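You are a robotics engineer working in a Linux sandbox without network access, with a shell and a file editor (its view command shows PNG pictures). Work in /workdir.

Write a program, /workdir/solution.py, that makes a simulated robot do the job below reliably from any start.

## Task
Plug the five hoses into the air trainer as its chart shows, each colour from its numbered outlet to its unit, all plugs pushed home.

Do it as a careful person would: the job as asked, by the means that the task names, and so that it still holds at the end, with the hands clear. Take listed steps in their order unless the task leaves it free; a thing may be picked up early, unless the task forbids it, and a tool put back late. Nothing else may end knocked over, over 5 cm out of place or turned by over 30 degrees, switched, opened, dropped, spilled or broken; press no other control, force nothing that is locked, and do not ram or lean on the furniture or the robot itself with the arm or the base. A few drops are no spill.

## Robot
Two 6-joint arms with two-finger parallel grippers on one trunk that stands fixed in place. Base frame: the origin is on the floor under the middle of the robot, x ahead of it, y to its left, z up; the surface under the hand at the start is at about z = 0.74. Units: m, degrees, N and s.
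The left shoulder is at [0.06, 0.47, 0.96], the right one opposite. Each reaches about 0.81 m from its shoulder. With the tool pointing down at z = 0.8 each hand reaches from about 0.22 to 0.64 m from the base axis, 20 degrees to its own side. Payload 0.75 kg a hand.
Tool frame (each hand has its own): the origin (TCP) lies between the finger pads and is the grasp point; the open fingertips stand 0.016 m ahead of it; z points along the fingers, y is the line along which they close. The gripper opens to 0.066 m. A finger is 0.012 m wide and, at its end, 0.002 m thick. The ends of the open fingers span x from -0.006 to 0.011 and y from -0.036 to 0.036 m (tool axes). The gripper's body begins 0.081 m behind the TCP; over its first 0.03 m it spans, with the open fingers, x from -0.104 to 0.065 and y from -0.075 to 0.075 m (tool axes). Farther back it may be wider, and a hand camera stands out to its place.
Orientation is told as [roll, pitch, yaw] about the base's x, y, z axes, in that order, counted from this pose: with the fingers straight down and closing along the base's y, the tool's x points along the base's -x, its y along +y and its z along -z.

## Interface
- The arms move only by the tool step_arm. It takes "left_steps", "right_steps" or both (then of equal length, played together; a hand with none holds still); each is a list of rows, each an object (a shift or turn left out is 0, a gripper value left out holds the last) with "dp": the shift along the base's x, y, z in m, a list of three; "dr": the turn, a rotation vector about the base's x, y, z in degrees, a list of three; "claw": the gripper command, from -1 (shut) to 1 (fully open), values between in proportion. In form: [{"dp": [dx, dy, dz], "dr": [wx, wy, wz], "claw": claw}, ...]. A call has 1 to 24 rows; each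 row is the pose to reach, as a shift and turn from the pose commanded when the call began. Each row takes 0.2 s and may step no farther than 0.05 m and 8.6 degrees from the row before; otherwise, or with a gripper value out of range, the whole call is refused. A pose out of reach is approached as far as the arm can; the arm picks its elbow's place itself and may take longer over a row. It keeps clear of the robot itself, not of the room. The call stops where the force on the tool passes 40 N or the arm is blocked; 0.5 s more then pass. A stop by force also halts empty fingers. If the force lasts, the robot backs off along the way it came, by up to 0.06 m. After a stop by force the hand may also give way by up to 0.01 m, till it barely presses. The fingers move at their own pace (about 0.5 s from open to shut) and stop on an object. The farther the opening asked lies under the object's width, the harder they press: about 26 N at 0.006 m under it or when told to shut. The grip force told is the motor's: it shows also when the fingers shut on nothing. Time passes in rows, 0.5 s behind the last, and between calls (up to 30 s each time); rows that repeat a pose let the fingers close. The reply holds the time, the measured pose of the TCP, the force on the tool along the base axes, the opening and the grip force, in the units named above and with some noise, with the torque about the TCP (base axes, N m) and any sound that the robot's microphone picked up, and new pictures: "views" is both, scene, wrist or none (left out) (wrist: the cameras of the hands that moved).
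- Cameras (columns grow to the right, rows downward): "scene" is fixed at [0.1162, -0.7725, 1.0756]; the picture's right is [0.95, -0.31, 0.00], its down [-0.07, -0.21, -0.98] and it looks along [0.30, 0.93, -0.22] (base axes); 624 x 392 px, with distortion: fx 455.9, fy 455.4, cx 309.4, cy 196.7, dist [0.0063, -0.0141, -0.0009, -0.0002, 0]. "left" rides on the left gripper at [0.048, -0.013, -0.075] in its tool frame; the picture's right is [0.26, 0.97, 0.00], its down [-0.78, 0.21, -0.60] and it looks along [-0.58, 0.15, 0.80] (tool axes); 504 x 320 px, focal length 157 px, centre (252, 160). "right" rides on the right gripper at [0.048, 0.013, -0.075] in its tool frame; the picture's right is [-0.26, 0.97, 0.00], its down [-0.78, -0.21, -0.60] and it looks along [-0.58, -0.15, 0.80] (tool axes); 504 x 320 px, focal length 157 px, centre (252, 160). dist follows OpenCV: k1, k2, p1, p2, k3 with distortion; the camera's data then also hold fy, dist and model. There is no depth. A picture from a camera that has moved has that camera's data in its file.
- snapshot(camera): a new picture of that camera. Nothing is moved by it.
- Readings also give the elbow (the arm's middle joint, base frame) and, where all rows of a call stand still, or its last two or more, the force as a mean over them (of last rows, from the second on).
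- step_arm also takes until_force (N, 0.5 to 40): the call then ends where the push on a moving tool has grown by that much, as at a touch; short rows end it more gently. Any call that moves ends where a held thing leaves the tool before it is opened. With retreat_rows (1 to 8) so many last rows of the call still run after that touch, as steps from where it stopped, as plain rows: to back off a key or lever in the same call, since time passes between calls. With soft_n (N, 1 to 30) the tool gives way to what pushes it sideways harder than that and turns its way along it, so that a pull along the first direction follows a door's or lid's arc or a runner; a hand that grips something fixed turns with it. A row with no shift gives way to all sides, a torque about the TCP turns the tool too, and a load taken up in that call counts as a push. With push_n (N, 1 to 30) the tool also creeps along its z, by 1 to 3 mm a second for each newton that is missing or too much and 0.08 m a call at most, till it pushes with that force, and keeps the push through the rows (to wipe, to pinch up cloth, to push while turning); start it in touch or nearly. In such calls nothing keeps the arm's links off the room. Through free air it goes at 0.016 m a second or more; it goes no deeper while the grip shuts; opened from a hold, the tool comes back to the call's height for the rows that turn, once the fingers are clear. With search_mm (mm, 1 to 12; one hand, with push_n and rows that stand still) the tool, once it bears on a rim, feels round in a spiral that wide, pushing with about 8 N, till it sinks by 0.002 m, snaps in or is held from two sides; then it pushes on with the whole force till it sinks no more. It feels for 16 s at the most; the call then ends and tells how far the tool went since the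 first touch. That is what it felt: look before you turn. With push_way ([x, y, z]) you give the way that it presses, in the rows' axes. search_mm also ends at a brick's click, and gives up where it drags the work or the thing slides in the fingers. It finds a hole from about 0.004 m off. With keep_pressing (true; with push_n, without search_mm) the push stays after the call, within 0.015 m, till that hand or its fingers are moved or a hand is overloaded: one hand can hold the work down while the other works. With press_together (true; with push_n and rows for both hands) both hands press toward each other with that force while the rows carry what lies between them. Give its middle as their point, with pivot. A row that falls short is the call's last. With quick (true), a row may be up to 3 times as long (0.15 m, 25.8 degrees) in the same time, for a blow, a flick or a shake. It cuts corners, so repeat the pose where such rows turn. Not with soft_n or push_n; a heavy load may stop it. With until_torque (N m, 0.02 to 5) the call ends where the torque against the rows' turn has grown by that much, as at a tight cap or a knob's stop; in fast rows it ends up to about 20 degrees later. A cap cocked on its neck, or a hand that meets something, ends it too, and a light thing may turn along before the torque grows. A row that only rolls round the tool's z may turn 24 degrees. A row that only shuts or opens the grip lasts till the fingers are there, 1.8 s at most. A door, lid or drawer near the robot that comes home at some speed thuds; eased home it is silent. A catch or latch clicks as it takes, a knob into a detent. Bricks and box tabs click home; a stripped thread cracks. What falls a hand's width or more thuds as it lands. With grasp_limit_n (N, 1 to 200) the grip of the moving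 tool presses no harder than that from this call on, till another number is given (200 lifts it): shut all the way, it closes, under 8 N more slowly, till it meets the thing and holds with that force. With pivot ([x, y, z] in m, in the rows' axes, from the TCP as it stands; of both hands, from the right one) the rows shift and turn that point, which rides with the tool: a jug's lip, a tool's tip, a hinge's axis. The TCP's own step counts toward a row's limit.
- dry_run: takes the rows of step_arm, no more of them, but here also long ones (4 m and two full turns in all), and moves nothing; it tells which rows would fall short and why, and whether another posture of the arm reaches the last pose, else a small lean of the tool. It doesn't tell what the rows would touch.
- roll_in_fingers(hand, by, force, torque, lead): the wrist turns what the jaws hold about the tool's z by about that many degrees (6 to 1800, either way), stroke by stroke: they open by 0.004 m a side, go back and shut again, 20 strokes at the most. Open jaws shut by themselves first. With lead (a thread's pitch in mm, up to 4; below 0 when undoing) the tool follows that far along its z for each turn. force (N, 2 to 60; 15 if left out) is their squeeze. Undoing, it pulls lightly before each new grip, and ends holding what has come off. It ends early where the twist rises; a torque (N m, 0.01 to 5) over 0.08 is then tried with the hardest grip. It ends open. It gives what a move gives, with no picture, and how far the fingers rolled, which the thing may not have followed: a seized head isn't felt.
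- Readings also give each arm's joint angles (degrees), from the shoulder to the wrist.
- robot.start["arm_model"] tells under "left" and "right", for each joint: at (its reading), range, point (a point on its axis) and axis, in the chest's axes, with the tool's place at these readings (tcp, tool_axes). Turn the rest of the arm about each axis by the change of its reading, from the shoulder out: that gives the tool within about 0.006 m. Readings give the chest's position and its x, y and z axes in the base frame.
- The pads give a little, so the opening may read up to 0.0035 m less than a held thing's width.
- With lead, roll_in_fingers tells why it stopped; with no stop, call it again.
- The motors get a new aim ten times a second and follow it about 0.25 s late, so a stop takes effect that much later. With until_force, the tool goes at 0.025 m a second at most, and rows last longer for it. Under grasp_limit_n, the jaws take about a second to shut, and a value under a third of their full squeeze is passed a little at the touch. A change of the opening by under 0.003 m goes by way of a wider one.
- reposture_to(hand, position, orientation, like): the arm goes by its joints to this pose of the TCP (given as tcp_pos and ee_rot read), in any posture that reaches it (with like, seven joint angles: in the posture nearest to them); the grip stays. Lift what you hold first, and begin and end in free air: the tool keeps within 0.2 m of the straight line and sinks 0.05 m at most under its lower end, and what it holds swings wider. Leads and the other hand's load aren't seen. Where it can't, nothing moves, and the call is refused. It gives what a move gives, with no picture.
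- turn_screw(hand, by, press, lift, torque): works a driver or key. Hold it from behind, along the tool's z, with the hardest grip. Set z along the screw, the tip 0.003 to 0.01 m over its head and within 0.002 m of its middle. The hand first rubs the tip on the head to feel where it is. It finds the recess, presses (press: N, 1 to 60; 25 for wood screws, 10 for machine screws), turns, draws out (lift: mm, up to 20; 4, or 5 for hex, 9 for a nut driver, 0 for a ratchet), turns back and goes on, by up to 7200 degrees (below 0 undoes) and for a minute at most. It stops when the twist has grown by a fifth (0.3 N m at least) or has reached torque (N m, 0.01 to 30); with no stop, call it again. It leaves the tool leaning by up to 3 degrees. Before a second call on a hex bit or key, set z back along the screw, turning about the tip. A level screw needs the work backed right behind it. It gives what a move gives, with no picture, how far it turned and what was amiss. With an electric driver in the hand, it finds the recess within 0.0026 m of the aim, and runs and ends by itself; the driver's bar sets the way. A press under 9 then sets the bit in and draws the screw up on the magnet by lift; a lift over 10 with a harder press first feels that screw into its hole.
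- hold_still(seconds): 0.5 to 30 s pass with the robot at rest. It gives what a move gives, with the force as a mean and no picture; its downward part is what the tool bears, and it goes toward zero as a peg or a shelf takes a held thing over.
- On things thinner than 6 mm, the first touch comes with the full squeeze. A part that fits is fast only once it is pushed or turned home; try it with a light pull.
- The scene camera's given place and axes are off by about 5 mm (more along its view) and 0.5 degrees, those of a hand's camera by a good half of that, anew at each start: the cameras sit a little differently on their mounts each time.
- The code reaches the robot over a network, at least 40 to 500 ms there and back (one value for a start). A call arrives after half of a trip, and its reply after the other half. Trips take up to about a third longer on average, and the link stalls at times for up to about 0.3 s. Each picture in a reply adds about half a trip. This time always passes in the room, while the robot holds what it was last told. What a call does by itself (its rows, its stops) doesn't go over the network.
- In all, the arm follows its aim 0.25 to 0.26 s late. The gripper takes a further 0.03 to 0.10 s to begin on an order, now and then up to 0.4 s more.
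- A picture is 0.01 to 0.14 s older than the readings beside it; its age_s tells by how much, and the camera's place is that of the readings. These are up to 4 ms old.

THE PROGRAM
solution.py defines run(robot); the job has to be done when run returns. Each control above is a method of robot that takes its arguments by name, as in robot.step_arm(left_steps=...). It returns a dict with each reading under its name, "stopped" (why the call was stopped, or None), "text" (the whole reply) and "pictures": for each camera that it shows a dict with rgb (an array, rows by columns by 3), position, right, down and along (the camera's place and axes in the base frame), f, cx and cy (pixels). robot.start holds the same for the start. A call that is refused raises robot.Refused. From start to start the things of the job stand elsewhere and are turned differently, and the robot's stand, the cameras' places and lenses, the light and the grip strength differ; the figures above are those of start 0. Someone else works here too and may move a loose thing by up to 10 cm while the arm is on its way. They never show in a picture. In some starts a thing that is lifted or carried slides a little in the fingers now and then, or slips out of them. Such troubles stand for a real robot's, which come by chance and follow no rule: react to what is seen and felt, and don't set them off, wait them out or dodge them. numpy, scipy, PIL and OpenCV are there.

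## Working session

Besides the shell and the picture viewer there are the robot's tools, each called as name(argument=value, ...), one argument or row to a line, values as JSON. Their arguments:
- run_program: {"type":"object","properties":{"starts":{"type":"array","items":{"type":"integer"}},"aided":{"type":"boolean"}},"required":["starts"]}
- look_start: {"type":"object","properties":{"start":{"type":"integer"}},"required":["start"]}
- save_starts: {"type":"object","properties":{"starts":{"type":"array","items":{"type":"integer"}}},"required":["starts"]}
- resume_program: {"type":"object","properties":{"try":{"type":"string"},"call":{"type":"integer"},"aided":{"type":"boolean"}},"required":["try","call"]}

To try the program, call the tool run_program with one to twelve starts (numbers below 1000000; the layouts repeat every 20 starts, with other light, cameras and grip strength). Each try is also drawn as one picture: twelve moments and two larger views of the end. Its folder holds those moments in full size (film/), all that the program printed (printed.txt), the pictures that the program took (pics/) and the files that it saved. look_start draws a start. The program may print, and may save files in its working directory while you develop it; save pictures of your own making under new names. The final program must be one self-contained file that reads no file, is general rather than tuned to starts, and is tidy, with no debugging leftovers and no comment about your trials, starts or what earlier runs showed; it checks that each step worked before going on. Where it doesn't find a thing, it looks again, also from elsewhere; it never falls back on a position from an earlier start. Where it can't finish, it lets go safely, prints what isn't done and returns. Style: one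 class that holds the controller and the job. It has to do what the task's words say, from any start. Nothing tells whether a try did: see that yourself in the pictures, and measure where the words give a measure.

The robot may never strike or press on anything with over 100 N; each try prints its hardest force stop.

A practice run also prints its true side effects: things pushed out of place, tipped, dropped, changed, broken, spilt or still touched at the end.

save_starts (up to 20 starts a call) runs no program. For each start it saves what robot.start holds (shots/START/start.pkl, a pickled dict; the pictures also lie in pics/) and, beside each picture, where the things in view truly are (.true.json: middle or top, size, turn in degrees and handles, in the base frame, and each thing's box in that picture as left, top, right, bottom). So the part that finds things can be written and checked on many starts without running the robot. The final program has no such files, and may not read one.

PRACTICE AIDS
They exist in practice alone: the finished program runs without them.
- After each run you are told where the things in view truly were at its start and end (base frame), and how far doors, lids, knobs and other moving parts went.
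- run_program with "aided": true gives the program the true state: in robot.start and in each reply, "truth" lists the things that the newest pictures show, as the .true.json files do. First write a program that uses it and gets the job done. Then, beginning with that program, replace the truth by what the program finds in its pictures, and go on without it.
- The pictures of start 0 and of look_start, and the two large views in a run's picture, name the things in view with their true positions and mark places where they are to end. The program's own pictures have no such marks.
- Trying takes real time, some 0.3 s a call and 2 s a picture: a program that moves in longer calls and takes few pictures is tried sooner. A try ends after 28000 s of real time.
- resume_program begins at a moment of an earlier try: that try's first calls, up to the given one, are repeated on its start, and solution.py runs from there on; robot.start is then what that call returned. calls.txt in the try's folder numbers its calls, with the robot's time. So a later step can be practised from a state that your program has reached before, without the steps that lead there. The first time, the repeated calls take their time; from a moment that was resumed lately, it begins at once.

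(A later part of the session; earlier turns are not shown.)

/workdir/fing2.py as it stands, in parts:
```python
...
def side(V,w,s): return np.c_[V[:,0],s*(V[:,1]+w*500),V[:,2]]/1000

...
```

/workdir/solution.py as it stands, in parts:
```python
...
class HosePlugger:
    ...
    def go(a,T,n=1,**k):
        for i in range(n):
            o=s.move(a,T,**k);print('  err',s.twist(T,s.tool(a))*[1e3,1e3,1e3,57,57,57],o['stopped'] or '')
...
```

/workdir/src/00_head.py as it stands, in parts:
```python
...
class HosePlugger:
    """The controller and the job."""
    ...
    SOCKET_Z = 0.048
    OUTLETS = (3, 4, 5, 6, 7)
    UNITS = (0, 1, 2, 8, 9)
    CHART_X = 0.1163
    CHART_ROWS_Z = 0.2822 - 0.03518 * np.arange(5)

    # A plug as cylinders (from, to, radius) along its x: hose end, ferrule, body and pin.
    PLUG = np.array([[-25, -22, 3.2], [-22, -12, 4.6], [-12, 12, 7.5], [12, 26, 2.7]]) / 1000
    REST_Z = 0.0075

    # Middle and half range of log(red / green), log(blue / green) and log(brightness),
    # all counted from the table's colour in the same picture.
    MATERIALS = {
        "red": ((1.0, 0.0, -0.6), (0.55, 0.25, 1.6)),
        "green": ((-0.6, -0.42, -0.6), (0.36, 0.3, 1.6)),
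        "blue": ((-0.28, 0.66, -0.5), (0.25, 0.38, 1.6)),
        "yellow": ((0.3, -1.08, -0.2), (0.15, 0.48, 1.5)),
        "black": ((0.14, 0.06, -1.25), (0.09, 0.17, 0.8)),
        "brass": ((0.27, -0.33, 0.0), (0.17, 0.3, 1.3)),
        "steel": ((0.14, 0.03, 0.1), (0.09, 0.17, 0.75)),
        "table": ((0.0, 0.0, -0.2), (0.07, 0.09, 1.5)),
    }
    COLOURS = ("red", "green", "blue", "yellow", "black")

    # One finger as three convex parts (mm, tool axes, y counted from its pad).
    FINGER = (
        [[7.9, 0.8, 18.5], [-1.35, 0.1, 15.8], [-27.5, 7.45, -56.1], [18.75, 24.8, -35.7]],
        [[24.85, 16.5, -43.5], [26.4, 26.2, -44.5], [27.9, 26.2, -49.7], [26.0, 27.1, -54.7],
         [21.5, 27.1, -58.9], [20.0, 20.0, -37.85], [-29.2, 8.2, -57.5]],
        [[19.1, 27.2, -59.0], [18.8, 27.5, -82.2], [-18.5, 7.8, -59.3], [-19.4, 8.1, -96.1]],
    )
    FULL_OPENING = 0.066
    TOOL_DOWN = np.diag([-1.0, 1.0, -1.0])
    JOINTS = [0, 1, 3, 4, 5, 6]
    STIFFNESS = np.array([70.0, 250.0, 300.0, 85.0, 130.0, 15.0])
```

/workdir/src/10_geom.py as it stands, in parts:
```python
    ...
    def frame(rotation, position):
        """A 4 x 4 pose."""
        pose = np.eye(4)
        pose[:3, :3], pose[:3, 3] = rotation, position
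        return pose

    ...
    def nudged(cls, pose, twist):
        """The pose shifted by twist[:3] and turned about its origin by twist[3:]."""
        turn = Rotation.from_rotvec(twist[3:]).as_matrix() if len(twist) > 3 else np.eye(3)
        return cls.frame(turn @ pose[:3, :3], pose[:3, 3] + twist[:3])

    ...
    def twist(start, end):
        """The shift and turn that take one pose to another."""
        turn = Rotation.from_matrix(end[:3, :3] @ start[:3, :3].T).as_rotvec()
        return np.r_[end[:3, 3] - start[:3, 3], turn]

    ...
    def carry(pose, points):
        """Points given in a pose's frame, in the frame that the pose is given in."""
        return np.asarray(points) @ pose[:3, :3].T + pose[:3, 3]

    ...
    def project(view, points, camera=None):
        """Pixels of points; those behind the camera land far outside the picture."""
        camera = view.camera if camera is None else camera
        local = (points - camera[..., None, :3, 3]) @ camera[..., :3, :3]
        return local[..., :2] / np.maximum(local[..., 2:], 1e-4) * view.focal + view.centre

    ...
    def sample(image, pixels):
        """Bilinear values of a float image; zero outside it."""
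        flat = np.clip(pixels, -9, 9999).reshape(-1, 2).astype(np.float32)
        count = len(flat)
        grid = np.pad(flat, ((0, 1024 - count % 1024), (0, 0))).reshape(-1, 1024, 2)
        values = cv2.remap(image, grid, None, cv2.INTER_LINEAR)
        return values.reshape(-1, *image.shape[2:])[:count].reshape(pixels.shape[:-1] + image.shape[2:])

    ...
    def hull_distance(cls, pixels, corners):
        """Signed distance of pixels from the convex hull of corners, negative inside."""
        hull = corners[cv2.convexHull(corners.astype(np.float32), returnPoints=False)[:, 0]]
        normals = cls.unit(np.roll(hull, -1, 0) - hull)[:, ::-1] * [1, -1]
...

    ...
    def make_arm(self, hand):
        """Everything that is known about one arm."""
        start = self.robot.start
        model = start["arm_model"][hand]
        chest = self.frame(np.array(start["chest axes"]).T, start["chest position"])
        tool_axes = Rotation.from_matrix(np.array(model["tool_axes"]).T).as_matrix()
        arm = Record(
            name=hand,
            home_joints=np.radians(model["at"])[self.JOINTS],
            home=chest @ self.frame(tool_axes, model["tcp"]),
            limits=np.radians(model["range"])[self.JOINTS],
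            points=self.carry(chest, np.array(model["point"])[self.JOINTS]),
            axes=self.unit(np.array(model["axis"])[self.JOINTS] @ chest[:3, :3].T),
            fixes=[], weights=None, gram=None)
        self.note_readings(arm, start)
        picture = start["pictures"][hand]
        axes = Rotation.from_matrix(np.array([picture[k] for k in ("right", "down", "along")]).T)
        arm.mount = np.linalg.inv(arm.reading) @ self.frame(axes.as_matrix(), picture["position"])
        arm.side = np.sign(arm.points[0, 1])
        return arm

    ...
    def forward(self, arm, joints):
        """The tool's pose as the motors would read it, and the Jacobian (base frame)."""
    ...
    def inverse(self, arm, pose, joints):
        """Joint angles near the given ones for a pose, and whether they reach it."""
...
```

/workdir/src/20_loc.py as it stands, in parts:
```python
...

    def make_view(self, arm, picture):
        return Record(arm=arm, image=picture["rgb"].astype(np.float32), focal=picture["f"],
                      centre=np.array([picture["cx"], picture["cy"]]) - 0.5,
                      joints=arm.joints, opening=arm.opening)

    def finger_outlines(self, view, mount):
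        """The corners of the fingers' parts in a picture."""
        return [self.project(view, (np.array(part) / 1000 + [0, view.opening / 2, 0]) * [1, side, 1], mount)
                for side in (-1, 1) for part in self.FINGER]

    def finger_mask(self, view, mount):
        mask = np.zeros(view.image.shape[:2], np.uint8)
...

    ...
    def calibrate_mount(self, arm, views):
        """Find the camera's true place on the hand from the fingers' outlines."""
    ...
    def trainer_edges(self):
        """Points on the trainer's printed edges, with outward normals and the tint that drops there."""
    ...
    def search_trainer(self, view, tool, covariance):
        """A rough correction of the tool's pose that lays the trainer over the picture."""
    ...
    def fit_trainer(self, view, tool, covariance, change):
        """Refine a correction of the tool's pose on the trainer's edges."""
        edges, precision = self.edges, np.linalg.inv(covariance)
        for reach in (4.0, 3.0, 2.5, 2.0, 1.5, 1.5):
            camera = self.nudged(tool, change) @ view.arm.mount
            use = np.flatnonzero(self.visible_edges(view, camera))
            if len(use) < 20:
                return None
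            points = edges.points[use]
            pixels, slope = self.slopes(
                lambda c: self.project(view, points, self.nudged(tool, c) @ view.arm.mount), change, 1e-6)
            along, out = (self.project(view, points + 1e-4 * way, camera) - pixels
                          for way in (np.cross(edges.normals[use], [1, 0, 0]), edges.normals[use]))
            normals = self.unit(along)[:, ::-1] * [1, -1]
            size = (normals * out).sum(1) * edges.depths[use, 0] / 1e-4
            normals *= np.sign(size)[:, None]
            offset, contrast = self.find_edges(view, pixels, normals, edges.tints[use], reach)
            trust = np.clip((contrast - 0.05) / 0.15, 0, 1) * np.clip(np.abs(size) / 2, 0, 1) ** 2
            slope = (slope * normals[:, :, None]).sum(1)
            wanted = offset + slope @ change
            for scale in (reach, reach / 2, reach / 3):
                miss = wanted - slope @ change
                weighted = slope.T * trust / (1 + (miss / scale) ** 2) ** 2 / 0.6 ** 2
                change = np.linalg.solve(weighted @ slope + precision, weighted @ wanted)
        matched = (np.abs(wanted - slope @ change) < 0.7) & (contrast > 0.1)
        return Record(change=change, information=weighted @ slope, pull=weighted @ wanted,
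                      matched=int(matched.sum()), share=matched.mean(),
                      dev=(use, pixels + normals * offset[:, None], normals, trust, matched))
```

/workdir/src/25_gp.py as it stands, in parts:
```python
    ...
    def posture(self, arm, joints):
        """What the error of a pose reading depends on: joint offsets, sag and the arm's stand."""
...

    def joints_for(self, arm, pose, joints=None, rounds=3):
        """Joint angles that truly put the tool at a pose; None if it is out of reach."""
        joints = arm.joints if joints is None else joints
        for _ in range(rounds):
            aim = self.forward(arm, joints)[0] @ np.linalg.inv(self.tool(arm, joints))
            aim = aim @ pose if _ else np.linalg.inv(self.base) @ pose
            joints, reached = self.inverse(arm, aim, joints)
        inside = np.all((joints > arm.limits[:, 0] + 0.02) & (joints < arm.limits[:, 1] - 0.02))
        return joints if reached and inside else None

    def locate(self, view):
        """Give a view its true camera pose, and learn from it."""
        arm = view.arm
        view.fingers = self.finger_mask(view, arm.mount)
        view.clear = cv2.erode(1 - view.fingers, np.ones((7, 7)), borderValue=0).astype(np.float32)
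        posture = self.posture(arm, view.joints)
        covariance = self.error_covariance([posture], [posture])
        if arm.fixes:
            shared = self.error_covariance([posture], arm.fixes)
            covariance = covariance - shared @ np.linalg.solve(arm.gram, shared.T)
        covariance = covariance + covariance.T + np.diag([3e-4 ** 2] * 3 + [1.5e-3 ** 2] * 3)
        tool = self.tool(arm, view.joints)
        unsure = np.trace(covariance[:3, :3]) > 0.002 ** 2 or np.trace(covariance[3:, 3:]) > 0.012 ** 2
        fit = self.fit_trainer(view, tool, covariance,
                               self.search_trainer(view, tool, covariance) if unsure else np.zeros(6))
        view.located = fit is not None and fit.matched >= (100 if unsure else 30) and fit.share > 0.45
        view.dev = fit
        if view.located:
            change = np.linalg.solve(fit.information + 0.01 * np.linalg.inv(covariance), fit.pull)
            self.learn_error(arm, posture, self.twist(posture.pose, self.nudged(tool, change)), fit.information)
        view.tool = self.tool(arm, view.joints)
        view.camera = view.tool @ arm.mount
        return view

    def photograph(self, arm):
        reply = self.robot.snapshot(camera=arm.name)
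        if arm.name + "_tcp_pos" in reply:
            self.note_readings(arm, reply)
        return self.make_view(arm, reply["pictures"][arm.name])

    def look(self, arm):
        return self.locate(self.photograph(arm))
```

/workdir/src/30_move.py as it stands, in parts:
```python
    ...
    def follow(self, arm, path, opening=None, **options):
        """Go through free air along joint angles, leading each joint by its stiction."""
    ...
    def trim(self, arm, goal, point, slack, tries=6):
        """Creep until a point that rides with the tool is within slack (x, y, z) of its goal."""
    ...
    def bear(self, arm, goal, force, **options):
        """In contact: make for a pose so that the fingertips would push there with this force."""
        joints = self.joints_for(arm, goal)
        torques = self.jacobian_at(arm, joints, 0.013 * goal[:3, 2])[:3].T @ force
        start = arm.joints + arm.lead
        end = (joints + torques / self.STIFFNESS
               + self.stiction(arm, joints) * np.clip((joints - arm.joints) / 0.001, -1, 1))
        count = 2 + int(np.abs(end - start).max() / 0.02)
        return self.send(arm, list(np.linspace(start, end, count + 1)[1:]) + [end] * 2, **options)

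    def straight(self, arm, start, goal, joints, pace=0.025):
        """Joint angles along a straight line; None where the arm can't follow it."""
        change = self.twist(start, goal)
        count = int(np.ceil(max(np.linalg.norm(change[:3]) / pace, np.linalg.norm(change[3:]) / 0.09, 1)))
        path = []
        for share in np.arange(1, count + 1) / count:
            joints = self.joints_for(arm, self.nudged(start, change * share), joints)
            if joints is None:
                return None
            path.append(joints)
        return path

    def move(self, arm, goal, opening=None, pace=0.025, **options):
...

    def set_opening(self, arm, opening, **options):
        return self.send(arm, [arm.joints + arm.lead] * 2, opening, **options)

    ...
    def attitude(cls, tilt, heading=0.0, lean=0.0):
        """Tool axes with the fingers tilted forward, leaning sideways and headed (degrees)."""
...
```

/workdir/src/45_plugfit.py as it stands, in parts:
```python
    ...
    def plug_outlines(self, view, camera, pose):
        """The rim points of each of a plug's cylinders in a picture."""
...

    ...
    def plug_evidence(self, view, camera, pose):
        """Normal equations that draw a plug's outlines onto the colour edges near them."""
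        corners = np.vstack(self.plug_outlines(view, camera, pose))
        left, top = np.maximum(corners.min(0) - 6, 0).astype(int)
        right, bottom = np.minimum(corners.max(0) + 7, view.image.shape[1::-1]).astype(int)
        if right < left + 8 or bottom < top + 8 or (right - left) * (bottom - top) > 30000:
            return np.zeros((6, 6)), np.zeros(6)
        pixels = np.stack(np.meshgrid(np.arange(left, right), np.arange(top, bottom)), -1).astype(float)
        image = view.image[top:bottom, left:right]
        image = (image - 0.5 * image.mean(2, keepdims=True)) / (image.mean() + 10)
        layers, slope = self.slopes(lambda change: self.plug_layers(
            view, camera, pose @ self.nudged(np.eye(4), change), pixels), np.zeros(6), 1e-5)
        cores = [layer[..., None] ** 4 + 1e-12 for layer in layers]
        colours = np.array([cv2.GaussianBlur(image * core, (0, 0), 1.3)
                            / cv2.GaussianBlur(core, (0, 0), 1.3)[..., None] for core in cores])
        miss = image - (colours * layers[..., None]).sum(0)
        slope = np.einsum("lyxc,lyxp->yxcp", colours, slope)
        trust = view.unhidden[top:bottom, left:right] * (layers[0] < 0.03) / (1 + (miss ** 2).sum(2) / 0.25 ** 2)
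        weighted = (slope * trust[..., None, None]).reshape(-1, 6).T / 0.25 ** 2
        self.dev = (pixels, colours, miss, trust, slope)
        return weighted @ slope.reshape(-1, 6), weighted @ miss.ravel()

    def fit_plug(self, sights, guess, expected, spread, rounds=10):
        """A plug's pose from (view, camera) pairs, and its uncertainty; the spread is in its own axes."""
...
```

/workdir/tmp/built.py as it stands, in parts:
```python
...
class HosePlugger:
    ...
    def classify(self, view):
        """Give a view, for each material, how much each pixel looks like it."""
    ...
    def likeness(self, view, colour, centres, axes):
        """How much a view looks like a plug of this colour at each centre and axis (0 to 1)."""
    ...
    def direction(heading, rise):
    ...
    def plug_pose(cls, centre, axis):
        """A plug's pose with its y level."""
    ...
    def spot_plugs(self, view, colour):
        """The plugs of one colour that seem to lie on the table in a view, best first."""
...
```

```bash
cd /workdir; python - <<'EOF'
def sub(p,*pairs):
    t=open(p).read()
    for a,b in zip(pairs[::2],pairs[1::2]):
        assert a in t,(p,a);t=t.replace(a,b)
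    open(p,'w').write(t)
sub('src/00_head.py','((0.14, 0.06, -1.25), (0.09, 0.17, 0.8))','((0.14, 0.06, -1.1), (0.1, 0.17, 0.95))',
'''    REST_Z = 0.0075
''','''    TIP = np.array([0.026, 0.0, 0.0])
    PIN_LENGTH = 0.014
    REST_Z = 0.0075
    HOSE_LENGTH = 0.33
''','''    FULL_OPENING = 0.066
''','''    # The gripper's body as boxes (lower and upper corner, tool axes).
    PALM = np.array([[[-30, -75, -111], [30, 75, -81]], [[-104, -30, -140], [-30, 30, -81]],
                     [[30, -40, -110], [70, 40, -62]]]) / 1000
    FULL_OPENING = 0.066
''')
sub('src/10_geom.py','fixes=[], weights=None, gram=None)','lead=np.zeros(6), fixes=[], weights=None, gram=None)')
sub('src/20_loc.py',''',
                      dev=(use, pixels + normals * offset[:, None], normals, trust, matched))''',')')
t=open('src/25_gp.py').read()
a=t.index('    def joints_for');b=t.index('        posture = self.posture(arm, view.joints)')
t=t[:a]+'''    def joints_for(self, arm, pose, joints, rounds=3):
        """Joint angles near the given ones that truly put the tool at a pose; None if out of reach."""
        for _ in range(rounds):
            aim = self.forward(arm, joints)[0] @ np.linalg.inv(self.tool(arm, joints)) @ pose
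            joints, reached = self.inverse(arm, aim, joints)
        return joints if reached else None

    def posture_for(self, arm, pose):
        """Joint angles for a pose with the elbow up and the wrist bent down; None if there are none."""
        joints, reached = self.inverse(arm, np.linalg.inv(self.base) @ pose, arm.home_joints)
        if not reached:
            return None
        if joints[4] < 0:
            joints = joints * [1, 1, 1, 1, -1, 1] + [0, 0, 0, np.pi, 0, np.pi]
        joints = self.joints_for(arm, pose, (joints + np.pi) % (2 * np.pi) - np.pi, 2)
        if joints is None or joints[4] < 0.12 or joints[2] < 0.35:
            return None
        return joints if np.all((joints > arm.limits[:, 0] + 0.1) & (joints < arm.limits[:, 1] - 0.04)) else None

    def locate(self, view):
        """Give a view its true camera pose, and learn from it."""
        arm = view.arm
'''+t[b:]
t=t.replace("        view.dev = fit\n","")
a=t.index('    def photograph')
t=t[:a]+'''    def photograph(self, arm):
        picture = self.robot.snapshot(camera=arm.name)["pictures"][arm.name]
        view = Record(arm=arm, image=picture["rgb"].astype(np.float32), focal=picture["f"],
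                      centre=np.array([picture["cx"], picture["cy"]]) - 0.5,
                      joints=arm.joints, opening=arm.opening)
        free = 1 - self.finger_mask(view, arm.mount)
        view.unhidden, view.clear = (
            cv2.erode(free, np.ones((size, size)), borderValue=0).astype(np.float32) for size in (3, 7))
        return view

    def look(self, arm):
        view = self.locate(self.photograph(arm))
        self.classify(view)
        return view
'''
open('src/25_gp.py','w').write(t)
t=open('src/20_loc.py').read();a=t.index('    def make_view');b=t.index('    def finger_outlines');open('src/20_loc.py','w').write(t[:a]+t[b:])
sub('src/45_plugfit.py','        self.dev = (pixels, colours, miss, trust, slope)\n','')
t=open('src/30_move.py').read();a=t.index('    def straight');b=t.index('    def set_opening')
t=t[:a]+'''    def move(self, arm, goal, opening=None, pace=0.03):
        """Take the tool along a straight line to a pose."""
        start, first = self.tool(arm), arm.joints
        last = self.posture_for(arm, goal)
        if last is None:
            raise RuntimeError(f"the {arm.name} hand can't reach its goal")
        count = 1 + int(max(np.linalg.norm(goal[:3, 3] - start[:3, 3]) / pace, np.linalg.norm(last - first) / 0.09,
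                            np.linalg.norm(self.twist(start, goal)[3:]) / 0.08))
        path = []
        for share in np.arange(1, count) / count:
            share -= 0.04 * np.sin(2 * np.pi * share)
            blend = first + share * (last - first)
            pose = self.frame(self.tool(arm, blend)[:3, :3], start[:3, 3] + share * (goal - start)[:3, 3])
            joints = self.joints_for(arm, pose, blend, 1)
            path.append(blend if joints is None else joints)
        stopped = self.follow(arm, path + [last], opening)["stopped"]
        if stopped:
            raise RuntimeError(f"the {arm.name} hand was stopped: {stopped}")

'''+t[b:]
t=t.replace("joints = self.joints_for(arm, goal)\n","""joints = self.joints_for(arm, goal, arm.joints)
        if joints is None:
            raise RuntimeError(f"the {arm.name} hand can't reach its goal")
""")
open('src/30_move.py','w').write(t)
open('dev.py','a').write('''
''')
open('edit.py','w').write('''def sub(p,*pairs):
    p='/workdir/'+p;t=open(p).read()
    for a,b in zip(pairs[::2],pairs[1::2]):
        assert t.count(a)==1,(p,t.count(a),a);t=t.replace(a,b)
    open(p,'w').write(t)
def method(name,text):
    "replace a method (with decorators) anywhere in src"
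    import glob,re
    for p in glob.glob('/workdir/src/*.py'):
        t=open(p).read();m=re.search(r'(    @\\w+\\n)?    def %s\\(.*?(?=\\n\\n    (def|@|#)|\\n*\\Z)'%name,t,re.S)
        if m:
            open(p,'w').write((t[:m.start()]+text.strip('\\n')+t[m.end():]).replace('\\n\\n\\n\\n','\\n\\n'));return
    raise KeyError(name)
''')
EOF
cat > src/35_start.py <<'EOF'

    # ------------------------------------------------------------ getting ready

    def station(self, arm, x, y, z, tilt, heading=0.0, nearest=0.05):
        """A pose in the trainer's frame, kept on the arm's own side of the robot."""
        y = self.base[1, 3] + arm.side * max(arm.side * (y - self.base[1, 3]), nearest)
        return self.frame(self.attitude(tilt, heading), [x, y, z])

    def park(self, arm):
        """Take a hand out of the other one's way."""
        position = self.tool(arm)[:3, 3]
        if arm.side * (position[1] - self.base[1, 3]) < 0.28 or position[2] < 0.17:
            self.move(arm, self.station(arm, -0.16, position[1], 0.22, 0, nearest=0.3))

    def check_camera(self, arm):
        """Hold the fingers up against the room and calibrate the hand's camera on them."""
        for heading, height in ((15, 1.15), (30, 1.2), (0, 1.22)):
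            place = self.carry(self.base, [0.4, 0.4 * arm.side, height])
            self.move(arm, self.frame(self.attitude(55, heading * arm.side), place), 0.02, pace=0.035)
            views = [self.photograph(arm)]
            self.set_opening(arm, self.FULL_OPENING)
            if self.calibrate_mount(arm, views + [self.photograph(arm)]):
                return
        raise RuntimeError(f"the {arm.name} camera doesn't show its fingers")

    def find_trainer(self, arm):
        """Look ahead for the trainer and tie the robot's base to it."""
        spread = np.diag([0.03, 0.07, 0.006, 0.04, 0.04, 0.04]) ** 2
        for aside, shift in ((0.05, 0.0), (0.1, 0.1), (0.2, -0.1), (0.0, 0.2), (0.3, -0.2)):
            self.move(arm, self.frame(self.attitude(30), self.carry(self.base, [0.36, aside * arm.side, 0.97])))
            view = self.photograph(arm)
            tool = self.nudged(self.tool(arm), np.array([0, shift, 0]))
            fit = self.fit_trainer(view, tool, spread, self.search_trainer(view, tool, spread))
            if fit and fit.matched > 250 and fit.share > 0.6:
                wrist = [0, 0, -0.2]
                self.base[:3, 3] += (self.carry(self.nudged(tool, fit.change), wrist)
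                                     - self.carry(self.tool(arm), wrist))
                self.locate(view)
                return
        raise RuntimeError("the trainer wasn't found")

    def study_trainer(self, arm, back):
        """Views of the chart and of the units on this arm's side."""
        units = np.mean([y for y in self.SOCKET_Y[list(self.UNITS)] if y * arm.side > 0])
        views = []
        for pose in (self.station(arm, -0.1 - back, 0.0, 0.3, 30, nearest=0.08),
                     self.station(arm, -0.07 - back, 0.0, 0.13, 25),
                     self.station(arm, -0.055 - back, units, 0.12, 15)):
            self.move(arm, pose)
            views.append(self.look(arm))
        self.park(arm)
        return [view for view in views if view.located]

    def flatten(self, views, x, y, z, width, height):
        """An upright picture, a pixel to the millimetre, of a patch that faces the robot."""
        rows, columns = np.mgrid[height / 2:-height / 2:-0.001, width / 2:-width / 2:-0.001]
        points = np.dstack([np.full_like(rows, x), y + columns, z + rows])

        def worth(view):
            pixels = self.project(view, points)
            size = cv2.contourArea(pixels[[0, 0, -1, -1], [0, -1, -1, 0]].astype(np.float32))
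            return size * self.sample(view.clear, pixels).mean() ** 30 * (view.camera[2, 3] > 2 * x)

        view = max(views, key=worth)
        return self.sample(view.image, self.project(view, points))

    def word_shape(self, patch):
        """The ink of a word, cropped and scaled so that two prints of it look alike."""
        grey = patch.mean(2)
        ink = np.clip(1 - grey / (ndimage.grey_closing(grey, size=(3, 15)) + 1), 0, 1)
        rows, columns = (np.flatnonzero(sums >= 0.35 * np.percentile(sums, 90)) for sums in (ink.sum(1), ink.sum(0)))
        word = cv2.resize(ink[rows[0]:rows[-1] + 1, columns[0]:columns[-1] + 1], (48, 12),
                          interpolation=cv2.INTER_AREA)
        word = cv2.GaussianBlur(word, (0, 0), 0.8)
        return self.unit((word - word.mean(1, keepdims=True)).ravel())

    def read_chart(self, views):
        """Each colour's two sockets from left to right; None if the chart isn't read for sure."""
        labels = [self.word_shape(self.flatten(views, 0, self.SOCKET_Y[unit], 0.078, 0.058, 0.014))
                  for unit in self.UNITS]
        words, bars = [], []
        for z in self.CHART_ROWS_Z:
            patch = self.flatten(views, self.CHART_X, -0.097, z + 0.0045, 0.142, 0.033)
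            words.append(self.word_shape(patch))
            bar = self.flatten(views, self.CHART_X, 0.02, z, 0.06, 0.003).mean((0, 1))
            red, green, blue = np.log((bar + 3) / (np.percentile(patch, 80, (0, 1)) + 3))
            bars.append(np.array([red - green, blue - green]) + self.MATERIALS["steel"][0][:2])
        hoses = np.array([self.MATERIALS[colour][0][:2] for colour in self.COLOURS])
        colours = np.linalg.norm(np.array(bars)[:, None] - hoses, axis=2).argmin(1)
        alike = np.array(words) @ np.array(labels).T
        units = linear_sum_assignment(alike, maximize=True)[1]
        self.log("chart", colours, np.array(bars).ravel(), units, alike.max(1), np.sort(alike, 1)[:, -2])
        if len(set(colours)) < 5 or np.sum(units == alike.argmax(1)) < 4:
            return None
        return {self.COLOURS[colour]: sorted((outlet, self.UNITS[unit]))
                for colour, outlet, unit in zip(colours, self.OUTLETS, units)}

    def get_ready(self):
        """Calibrate both cameras, find the trainer and read its chart."""
        for arm in self.arms:
            self.check_camera(arm)
        self.find_trainer(self.arms[0])
        for back in (0.0, 0.03, -0.015):
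            views = [view for arm in self.arms for view in self.study_trainer(arm, back)]
            self.chart = all(arm.fixes for arm in self.arms) and views and self.read_chart(views)
            if self.chart:
                return
        raise RuntimeError("the chart couldn't be read")
EOF
cat > src/50_plan.py <<'EOF'

    # ----------------------------------------------------------------- planning

    def fixtures(self):
        """Boxes (lower and upper corner) round what the hands must keep clear of."""
        boxes = [[[0, -0.276, 0], [0.12, 0.345, 0.095]],
                 [[0.01, -0.095, 0], [0.12, 0.095, 0.125]],
                 [[0.11, -0.18, 0], [0.13, 0.245, 0.35]],
                 [[-0.13, 0.445, 0], [0.2, 0.8, 0.18]],
                 [[-0.3, 0.475, 0], [0.2, 0.8, 0.03]],
                 self.carry(self.base, [[-1, -1, 0], [0.2, 1, 0.83]])]
        boxes += [[[0.012, y - 0.018, 0], [0.045, y + 0.018, 0.165]] for y in self.SOCKET_Y[list(self.UNITS)]]
        return np.array(boxes)

    def clearance(self, pose, opening):
        """The least distance from the gripper to the fixtures, and from its body to the hoses."""
        grid = np.mgrid[0:1:6j, 0:1:7j, 0:1:3j].reshape(3, -1).T
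        palm = self.carry(pose, np.vstack([low + grid * (high - low) for low, high in self.PALM]))
        corners = np.vstack(self.FINGER) / 1000 + [0, opening / 2, 0]
        corners = np.vstack([corners, (corners + corners[0]) / 2])
        points = np.vstack([palm, self.carry(pose, np.vstack([corners, corners * [1, -1, 1]]))])[:, None]
        boxes = self.fixtures()
        gaps = np.maximum(np.maximum(boxes[:, 0] - points, points - boxes[:, 1]), 0)
        over_hoses = palm[:, 2] - np.interp(palm[:, 0], [-0.13, -0.07], [0.015, 0.055])
        return min(np.linalg.norm(gaps, axis=2).min(), over_hoses.min())

    def strain(self, arm, pose):
        """How awkward a pose is for an arm; infinite if it can't be taken."""
        gap = self.clearance(pose, 0.03)
        joints = self.posture_for(arm, pose) if gap > 0.002 else None
        if joints is None:
            return np.inf
        shoulder, elbow, roll, wrist, spin = np.abs(np.degrees(joints[1:]))
        excess = [(shoulder - 60) / 5, (60 - elbow) / 18, (roll - 80) / 30, (24 - wrist) / 8,
                  (spin - 155) / 12, (0.01 - gap) / 0.008]
        return np.sum(np.maximum(excess, 0) ** 2)

    def hold_for(self, tilt, along=0.0):
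        """A plug's pose in the tool's frame when the fingers take it with this tilt."""
        turn = self.attitude(tilt).T
        return self.frame(turn, self.PINCH + (0.003 - along) * turn[:, 0])

    def tool_for(self, plug_pose, hold, lean):
        """The tool's pose that has a held plug at this pose, leaning sideways round the plug."""
        roll = Rotation.from_euler("x", lean, degrees=True).as_matrix()
        return plug_pose @ self.frame(roll, np.zeros(3)) @ np.linalg.inv(hold)

    def socket_pose(self, socket, depth):
        """The pose of a plug whose tip is this deep in a socket."""
        return self.frame(np.eye(3), np.array([depth, self.SOCKET_Y[socket], self.SOCKET_Z]) - self.TIP)

    def easiest_lean(self, arm, plug_pose, hold, leans):
        """The least strain with which an arm has a held plug at a pose, and the lean for it."""
        return min((self.strain(arm, self.tool_for(plug_pose, hold, lean)) + 0.3 * (lean / max(leans)) ** 2, lean)
                   for lean in leans)

    def socket_lean(self, arm, socket, hold):
        return self.easiest_lean(arm, self.socket_pose(socket, self.PIN_LENGTH), hold, range(-24, 25, 8))

    def occupied(self, views, points, own=None):
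        """How surely a hose is at each point: every view that sees the point shows its colour."""
        agreed, seen = np.ones((len(self.COLOURS), len(points))), np.zeros(len(points), bool)
        for view in views:
            pixels = self.project(view, points)
            sees = self.sample(view.unhidden, pixels) > 0.99
            shown = np.array([self.sample(view.shows[colour], pixels) for colour in self.COLOURS])
            if own is not None:
                shown *= np.all([self.hull_distance(pixels, part) > 1.5
                                 for part in self.plug_outlines(view, view.camera, own)], 0)
            agreed, seen = np.minimum(agreed, np.where(sees, shown, 1)), seen | sees
        raised = np.array([[colour in self.plugged.values()] for colour in self.COLOURS]) & (points[:, 0] > -0.15)
        return (agreed * (raised | (points[:, 2] < 0.025))).max(0) * seen

    def clutter(self, views, plug, pose, opening):
        """How much lies where the fingers come down, or would be caught between them."""
        heights, aside, along = np.meshgrid(np.arange(0.004, 0.055, 0.005),
                                            np.linspace(-1, 1, 9) * (opening / 2 + 0.002), [-0.005, 0, 0.005])
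        spots = np.c_[along.ravel(), aside.ravel(), self.REST_Z - heights.ravel()] + self.PINCH
        return self.occupied(views, self.carry(pose, spots), plug.pose).sum()

    def grips(self, plug):
        """The ways to take a plug, each with its strain."""
        grips = []
        for arm in self.arms:
            if arm.side * (plug.pose[1, 3] - self.base[1, 3]) < -0.13:
                continue
            for tilt in (26, 20, 33, 40, 10, -5, -20):
                if tilt < 20 and any(grip.cost < 1 for grip in grips):
                    break
                hold = self.hold_for(tilt)
                cost, lean = self.easiest_lean(arm, plug.pose, hold, range(-16, 17, 8))
                if cost < np.inf:
                    grips.append(Record(plug=plug, arm=arm, tilt=tilt, lean=lean,
                                        cost=cost + 0.2 * abs(tilt - 26) / 7))
        return grips

    def plan(self, plug):
        """The best grip for a plug; its socket is None if that hand can only bring it nearer."""
        grips = self.grips(plug)
        for grip in grips:
            key = grip.arm.name, plug.socket, grip.tilt
            if key not in self.socket_strains:
                self.socket_strains[key] = self.socket_lean(grip.arm, plug.socket, self.hold_for(grip.tilt))[0]
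            grip.socket = plug.socket if self.socket_strains[key] < 2.5 else None
            grip.cost += min(self.socket_strains[key], 2.5)
        return min(grips, key=lambda grip: grip.cost, default=None)

    def hose_path(self, first, second):
        """Roughly where a hose will lie, seen from above, with its plugs at these poses."""
        share = np.linspace(0, 1, 30)[:, None]
        ends = [self.carry(pose, [self.PLUG[0, 1], 0, 0]) for pose in (first, second)]
        for bow in np.arange(0.03, 0.25, 0.01):
            path = ((1 - share) ** 2 * ((1 + 2 * share) * ends[0] - 3 * share * bow * first[:3, 0])
                    + share ** 2 * ((3 - 2 * share) * ends[1] - 3 * (1 - share) * bow * second[:3, 0]))
            if np.linalg.norm(np.diff(path, axis=0), axis=1).sum() > self.HOSE_LENGTH:
                break
        return path[:, :2]

    def assign_sockets(self, plugs):
        """Give each loose plug the socket that leaves its hose untwisted, and its other end's pose."""
        for plug in plugs:
            sockets = self.chart[plug.colour]
            taken = [socket for socket in sockets if socket in self.plugged]
            twins = [other.pose for other in plugs if other.colour == plug.colour and other is not plug]
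            if taken:
                plug.socket, plug.other_end = sum(sockets) - taken[0], self.socket_pose(taken[0], self.PIN_LENGTH)
            elif twins:
                on_left = np.cross((plug.pose + twins[0])[:3, 0], (plug.pose - twins[0])[:3, 3])[2] > 0
                plug.socket, plug.other_end = sockets[0 if on_left else 1], twins[0]
            else:
                plug.socket = max(sockets, key=lambda socket: abs(self.SOCKET_Y[socket] - plug.pose[1, 3]))
                plug.other_end = None

    def drawback(self, plug, plugs):
        """What speaks against plugging this plug in before the others."""
        if plug.other_end is None:
            return 6.0
        sockets = self.chart[plug.colour]
        outward = 1 if plug.socket == sockets[0] else -1
        crossing = outward * (self.SOCKET_Y[plug.socket] - plug.other_end[1, 3]) < 0.015
        path = self.hose_path(self.socket_pose(plug.socket, self.PIN_LENGTH), plug.other_end)
        gaps = [np.linalg.norm(path[:20 if other.colour == plug.colour else 30] - other.pose[:2, 3], axis=1).min()
                for other in plugs if other is not plug]
        return 8 * crossing + 2 * np.clip((0.04 - np.array(gaps)) / 0.025, 0, 1).sum()

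    def choose(self, plugs):
        """The grip to take next; None if no plug can be taken."""
        self.assign_sockets(plugs)
        choices = []
        for plug in plugs:
            grip = self.plan(plug)
            if grip:
                pose = self.tool_for(plug.pose, self.hold_for(grip.tilt), grip.lean)
                grip.clutter = self.clutter(self.views, plug, pose, 0.024)
                misses = sum(colour == plug.colour and np.linalg.norm(place - plug.pose[:3, 3]) < 0.02
                             for colour, place in self.misses)
                rank = (0.2 * grip.cost + min(grip.clutter / 2, 5) + self.drawback(plug, plugs) + 3 * misses
                        + 2 * (1 - plug.score) - 0.7 * (plug.colour in self.plugged.values()))
                self.log(" ", plug.colour, plug.socket, self.show(plug.pose), "score %.2f" % plug.score, grip.arm.name, grip.tilt, grip.lean, grip.socket, "cost %.1f clutter %.1f drawback %.1f rank %.1f" % (grip.cost, grip.clutter, self.drawback(plug, plugs), rank))
                choices.append((rank, grip))
        return min(choices, key=lambda choice: choice[0], default=(0, None))[1]

    def resting_place(self, grip, hold):
        """Where to lay a plug so that the hand nearest to its socket can take it well."""
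        plug, socket_y = grip.plug, self.SOCKET_Y[grip.plug.socket]
        taker = max(self.arms, key=lambda arm: arm.side * (socket_y - self.base[1, 3]))
        middle = plug.pose[1, 3] if taker is grip.arm else self.base[1, 3] + 0.025 * taker.side
        footprint = np.mgrid[-0.02:0.026:0.005, -0.02:0.021:0.005, -0.002:0.04:0.008].reshape(3, -1).T
        places = []
        for x in np.arange(-0.2, -0.08, 0.02):
            for y in middle + np.arange(-0.06, 0.061, 0.02):
                away = 0.0 if plug.other_end is None else y - plug.other_end[1, 3]
                pose = self.plug_pose([x, y, self.REST_Z], self.direction(np.clip(3 * away, -0.5, 0.5), 0))
                taut = max(np.hypot(x + 0.05, away) - 0.24, 0) * (plug.colour in self.plugged.values())
                places.append((self.occupied(self.views, self.carry(pose, footprint), plug.pose).sum() / 10
                               + 10 * abs(y - middle) + 5 * abs(x + 0.14) + 100 * taut, pose))
        places = [(cost + min(self.easiest_lean(taker, pose, self.hold_for(33), (-16, 0, 16))[0], 9) + strain,
                   pose, lean) for cost, pose in sorted(places, key=lambda place: place[0])[:25]
                  for strain, lean in [self.easiest_lean(grip.arm, pose, hold, (-16, 0, 16))]]
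        return min(places, key=lambda place: place[0])[1:]
EOF
cat > src/60_job.py <<'EOF'

    # ----------------------------------------------------------------- handling

    def raised(self, pose, height):
        """The pose straight above another with the TCP at least this high."""
        return self.nudged(pose, np.array([0, 0, max(height - pose[2, 3], 0)]))

    def survey(self):
        """Look over the table with both hands and return the loose plugs."""
        self.views = []
        for arm, y in zip(self.arms, (0.25, -0.11)):
            self.move(arm, self.station(arm, -0.17, y, 0.19, 0, nearest=0.1), self.FULL_OPENING, 0.035)
        self.views = [self.look(arm) for arm in self.arms]
        plugs = []
        for colour in self.COLOURS:
            loose = 2 - list(self.plugged.values()).count(colour)
            seen = [plug for view in self.views for plug in self.spot_plugs(view, colour)] if loose else []
            kept = []
            for plug in sorted(seen, key=lambda plug: abs((plug.pose - plug.view.camera)[1, 3]) - plug.score):
                if plug.score > 0.4 and all(np.linalg.norm((plug.pose - old.pose)[:3, 3]) > 0.014 for old in kept):
                    kept.append(plug)
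            plugs += kept[:loose]
        return plugs

    def look_again(self, arm, plug):
        """Measure a lying plug exactly from close by."""
        view = self.look(arm)
        near = [other for other in self.spot_plugs(view, plug.colour)
                if np.linalg.norm((other.pose - plug.pose)[:3, 3]) < 0.012
                and other.pose[:3, 0] @ plug.pose[:3, 0] > 0.9]
        if not near:
            raise RuntimeError(f"the {plug.colour} plug isn't where it was seen")
        sights = [(view, view.camera), (plug.view, plug.view.camera)]
        pose, _ = self.fit_plug(sights, near[0].pose, near[0].pose, [0.004, 0.004, 0.001, 0.001, 0.08, 0.2])
        plug.pose = self.plug_pose(pose[:3, 3], pose[:3, 0])
        self.log("again", self.show(near[0].pose), "%.2f" % near[0].score, self.show(plug.pose), self.truth(plug.pose), view=view, pose=plug.pose)
        return view

    def pick_up(self, grip):
        """Take a plug off the table and return its pose in the tool's frame."""
        arm, plug, hold = grip.arm, grip.plug, self.hold_for(grip.tilt)
        pose = self.tool_for(plug.pose, hold, grip.lean)
        self.move(arm, self.raised(pose, 0.13), 0.05)
        self.move(arm, self.raised(pose, 0.08))
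        views = self.views + [self.look_again(arm, plug)]
        lying = self.plug_pose(plug.pose[:3, 3], self.unit(plug.pose[:3, 0] * [1, 1, 0.5]))
        lying[2, 3] = max(lying[2, 3] - 0.001, self.REST_Z)
        clutter, along, opening = min(
            (self.clutter(views, plug, self.tool_for(lying, self.hold_for(grip.tilt, along), grip.lean), opening)
             + 200 * abs(along) + 100 * (0.03 - opening), along, opening)
            for along in (0, -0.003, 0.003) for opening in (0.03, 0.025, 0.021))
        pose = self.tool_for(lying, self.hold_for(grip.tilt, along), grip.lean)
        dip = abs(pose[2, 1]) * (opening / 2 - 0.006)
        self.move(arm, self.nudged(pose, np.array([0, 0, 0.05])), opening)
        above = self.nudged(pose, -0.016 * pose[:3, 2])
        self.move(arm, above, pace=0.012)
        self.trim(arm, above, self.PINCH, [0.0012, 0.0012, 0.003], 3)
        self.move(arm, self.nudged(pose, -dip * pose[:3, 2]), pace=0.005)
        if dip > 0.001:
            self.move(arm, pose, 0.018)
        self.log("  at", "clutter %.1f" % clutter, along, opening, self.twist(pose, self.tool(arm))[:3] * 1000)
        self.set_opening(arm, 0)
        if not 0.011 < arm.opening < 0.0155:
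            raise RuntimeError(f"the fingers closed to {arm.opening:.4f} m, which isn't a plug's width")
        hold = np.linalg.inv(self.tool(arm)) @ lying
        hold = self.frame(Rotation.from_euler("y", np.arctan2(-hold[2, 0], hold[0, 0])).as_matrix(),
                          hold[:3, 3] * [1, 0, 1])
        self.move(arm, self.nudged(pose, [0, 0, 0.012] - 0.012 * lying[:3, 0]), pace=0.01)
        back = np.array([min(-0.085 - pose[0, 3], -0.012), 0, 0])
        self.move(arm, self.raised(self.nudged(pose, back), self.CARRY_Z), pace=0.015)
        return hold

    def measure_hold(self, arm, colour, hold):
        """See how the plug lies in the fingers."""
        view = self.look(arm)
        if not 0.011 < arm.opening < 0.0155:
            raise RuntimeError(f"the {colour} plug has left the fingers")
        seen, _ = self.fit_plug([(view, arm.mount)], hold, hold, [0.001, 0.0004, 0.0004, 0.001, 0.05, 0.02])
        pose = view.tool @ seen
        self.log("hold", self.show(view.tool @ hold), self.show(pose), self.truth(pose), "like %.2f" % self.likeness(view, colour, pose[None, :3, 3], pose[None, :3, 0])[0], view=view, pose=pose)
        return seen

    def push_home(self, arm, aim, tip):
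        """Push ever harder straight into the socket; return whether the plug snapped home."""
        for force in (1, 3, 5, 7, 9, 11, 13, 15, 17, 19, 21, 23):
            miss = self.carry(self.tool(arm), tip) - self.carry(aim, tip)
            depth = miss[0]
            if force > 11 and depth < 0.004:
                return False
            if force <= 7 and depth > 0.0015:
                aim = self.nudged(aim, miss * [0, 0.6, 0.3])
            goal = self.nudged(aim, np.array([np.clip(depth + 0.0015, 0.001, self.PIN_LENGTH + 0.004), 0, 0]))
            reply = self.bear(arm, goal, [force, 0, 0])
            self.log("    push", force, self.carry(self.tool(arm), tip) * 1000, arm.force, "snap" in reply["text"], reply["stopped"] or "")
            if "heard: snap" in reply["text"]:
                self.bear(arm, self.tool(arm), [force, 0, 0])
                return True
        return False

    def draw_back(self, arm, aim, tip):
        """Ease the push off and draw the pin clear of the socket."""
        for force in (0, -3, -6, -9, -12, -15):
            depth = self.carry(self.tool(arm), tip)[0]
            if force and depth < 0.001:
                break
            self.bear(arm, self.nudged(aim, np.array([depth - 0.003, 0, 0])), [force, 0, 0])
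        self.bear(arm, self.nudged(aim, np.array([-0.008, 0, 0])), [0, 0, 0])

    def plug_in(self, grip, hold):
        """Carry a held plug to its socket, push it home and let go."""
        arm, colour, socket = grip.arm, grip.plug.colour, grip.socket
        lean = self.socket_lean(arm, socket, hold)[1]

        def aim(depth):
            return self.tool_for(self.socket_pose(socket, depth), hold, lean)

        self.move(arm, self.raised(aim(-0.05), self.CARRY_Z), pace=0.018)
        self.move(arm, self.raised(aim(-0.016), self.CARRY_Z - 0.01), pace=0.015)
        for _ in range(5):
            self.move(arm, aim(-0.011), pace=0.01)
            hold = self.measure_hold(arm, colour, hold)
            tip = self.carry(hold, self.TIP)
            self.move(arm, aim(-0.005), pace=0.005)
            self.trim(arm, aim(-0.002), tip, [0.0012, 0.0007, 0.0007])
            self.log("  aimed", lean, (self.carry(self.tool(arm), tip) - self.carry(aim(0), tip)) * 1000)
            if self.push_home(arm, aim(0), tip):
                self.plugged[socket] = colour
                self.bear(arm, self.tool(arm), [2, 0, 0])
                self.let_go(arm)
                return
            self.draw_back(arm, aim(0), tip)
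        raise RuntimeError(f"the {colour} plug didn't go home")

    def lay_down(self, grip, hold):
        """Lay a held plug where it can be taken better."""
        place, lean = self.resting_place(grip, hold)
        self.log("lay", self.show(place), lean)
        pose = self.nudged(self.tool_for(place, hold, lean), np.array([0, 0, 0.004]))
        self.move(grip.arm, self.raised(pose, self.CARRY_Z), pace=0.018)
        self.move(grip.arm, pose, pace=0.012)
        self.let_go(grip.arm)

    def let_go(self, arm):
        """Open the fingers a little and draw them up, clear of plugs and hoses."""
        self.set_opening(arm, max(arm.opening + 0.005, 0.023))
        pose = self.tool(arm)
        pose = self.nudged(pose, 0.02 * self.unit(-pose[:3, 2] * [0.3, 1, 1]))
        self.move(arm, pose, pace=0.008)
        self.move(arm, self.raised(self.nudged(pose, np.array([-0.02, 0, 0])), 0.12))

    def recover(self, arm):
        """After a failed step, put down whatever the hand holds and raise it."""
        pose = self.tool(arm)
        if 0.003 < arm.opening < 0.017 and pose[2, 3] > 0.035:
            pose = self.nudged(pose, np.array([min(-0.11 - pose[0, 3], 0), 0, 0]))
            self.move(arm, pose, pace=0.012)
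            self.move(arm, self.nudged(pose, np.array([0, 0, 0.032 - pose[2, 3]])), pace=0.012)
        self.let_go(arm)

    # ------------------------------------------------------------------ the job

    def run(self):
        self.get_ready()
        for _ in range(22):
            plugs = self.survey()
            self.log("survey", self.plugged, len(plugs), views=self.views, plugs=plugs)
            if len(self.plugged) == len(self.SOCKET_Y):
                break
            grip = self.choose(plugs)
            if grip is None:
                break
            self.log("TAKE", grip.plug.colour, grip.plug.socket, grip.socket, grip.arm.name)
            for arm in self.arms:
                if arm is not grip.arm:
                    self.park(arm)
            try:
                hold = self.pick_up(grip)
                (self.lay_down if grip.socket is None else self.plug_in)(grip, hold)
            except RuntimeError as trouble:
                self.log("TROUBLE", trouble)
                self.misses.append((grip.plug.colour, grip.plug.pose[:3, 3]))
                self.recover(grip.arm)


def run(robot):
    HosePlugger(robot).run()
EOF
cat >> src/00_head.py <<'EOF'
    # Where the pads pinch a plug (tool axes), and the TCP's height while it carries one.
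    PINCH = np.array([0.003, 0.0, 0.0118])
    CARRY_Z = 0.088

    def __init__(self, robot):
        self.robot = robot
        self.random = np.random.default_rng(0)
        self.edges = self.trainer_edges()
        self.base = self.frame(np.eye(3), [-0.52, 0.0, -0.74])
        self.arms = [self.make_arm(hand) for hand in self.HANDS]
        self.chart = None
        self.views = []
        self.plugged = {}
        self.misses = []
        self.socket_strains = {}
EOF
cat > devwrap.py <<'EOF'


# ---- development only
import pickle as _pickle, traceback as _tb, time as _time
class _Logged:
    def __init__(s, robot):
        s._r = robot; s.start = robot.start; s.Refused = robot.Refused; s.log = [('start', {}, robot.start)]; s.last = robot.start; s.notes = []; s.truth = []; s.t = 0; s.views = {}
    def __getattr__(s, name):
        def call(**k):
            o = getattr(s._r, name)(**k); s.log.append((name, k, o)); s.last = o; s.t = o.get('t', s.t)
            if o.get('pictures'): s.truth = o.get('truth', [])
            x = [l for l in o['text'].split('\n') if l.startswith('heard') and l != 'heard: snap']
            if x: print(len(s.log) - 1, x, file=_F)
            return o
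        return call
_F = None
def _log(self, *a, view=None, pose=None, views=None, plugs=None):
    r = self.robot; print(len(r.log) - 1, *a, file=_F, flush=True)
    if a[0] in ('TROUBLE',): r.troubles = getattr(r, 'troubles', 0) + 1
    if view is not None: r.notes.append((a[0], view.index, [pose]))
    for v in views or []: r.notes.append((a[0], v.index, [p.pose for p in plugs]))
def _show(self, T):
    return '(%.1f %.1f %.1f h%.0f p%.0f)' % (*T[:3, 3] * 1000, np.degrees(np.arctan2(T[1, 0], T[0, 0])), np.degrees(np.arcsin(T[2, 0])))
def _origin(self):
    b = self.base[:3, 3]; return np.array([round(b[0] / .05) * .05, round((b[1] - .003) / .05) * .05 + .003, -.74])
def _truth(self, T):
    P = [t for t in self.robot.truth if 'plug' in t['name']]
    if not P: return ''
    t = min(P, key=lambda t: np.linalg.norm(_origin(self) + t['centre'] - T[:3, 3]))
    return 'true(%.1f %.1f %.1f h%.0f p%.0f)' % (*(_origin(self) + t['centre'] - .002 * T[:3, 0]) * 1000, t['yaw'] + 90, t['tilt'] - 90)
_photo = HosePlugger.photograph
def _photograph(self, arm):
    v = _photo(self, arm); v.index = len(self.robot.log) - 1; return v
_loc = HosePlugger.locate
def _locate(self, v):
    _loc(self, v)
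    self.robot.views[v.index] = dict(hand=v.arm.name, focal=v.focal, centre=v.centre, opening=v.opening, camera=v.camera, tool=v.tool, mount=v.arm.mount, located=v.located, origin=_origin(self), plugged=dict(self.plugged))
    if not v.located: _log(self, 'not located')
    return v
HosePlugger.log = _log; HosePlugger.show = _show; HosePlugger.truth = _truth; HosePlugger.photograph = _photograph; HosePlugger.locate = _locate
def run(robot):
    global _F
    np.set_printoptions(precision=2, suppress=True, linewidth=200)
    _F = open('dev.txt', 'w'); r = _Logged(robot); t0 = _time.time(); s = HosePlugger(r)
    try:
        s.run()
    except Exception:
        print(_tb.format_exc()); print(_tb.format_exc(), file=_F)
    finally:
        print('plugged', len(s.plugged), 'troubles', getattr(r, 'troubles', 0) if 'troubles' in vars(r) else 0, 'real %.0f cpu %.0f' % (_time.time() - t0, _time.process_time()))
        _F.close(); _pickle.dump((r.log, r.notes, r.views), open('log.pkl', 'wb'))
EOF
sed -i "s/r.troubles = getattr(r, 'troubles', 0) + 1/r.troubles += 1/; s/s.views = {}$/s.views = {}; s.troubles = 0/" devwrap.py
cat > build.sh <<'EOF'
#!/bin/sh
cd /workdir; cat src/*.py devwrap.py > solution.py; python -m py_compile solution.py
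EOF
chmod +x build.sh; ./build.sh; df -h /workdir | tail -1
```

```text
/dev/vda        252G  2.2G   79G   3% /
```

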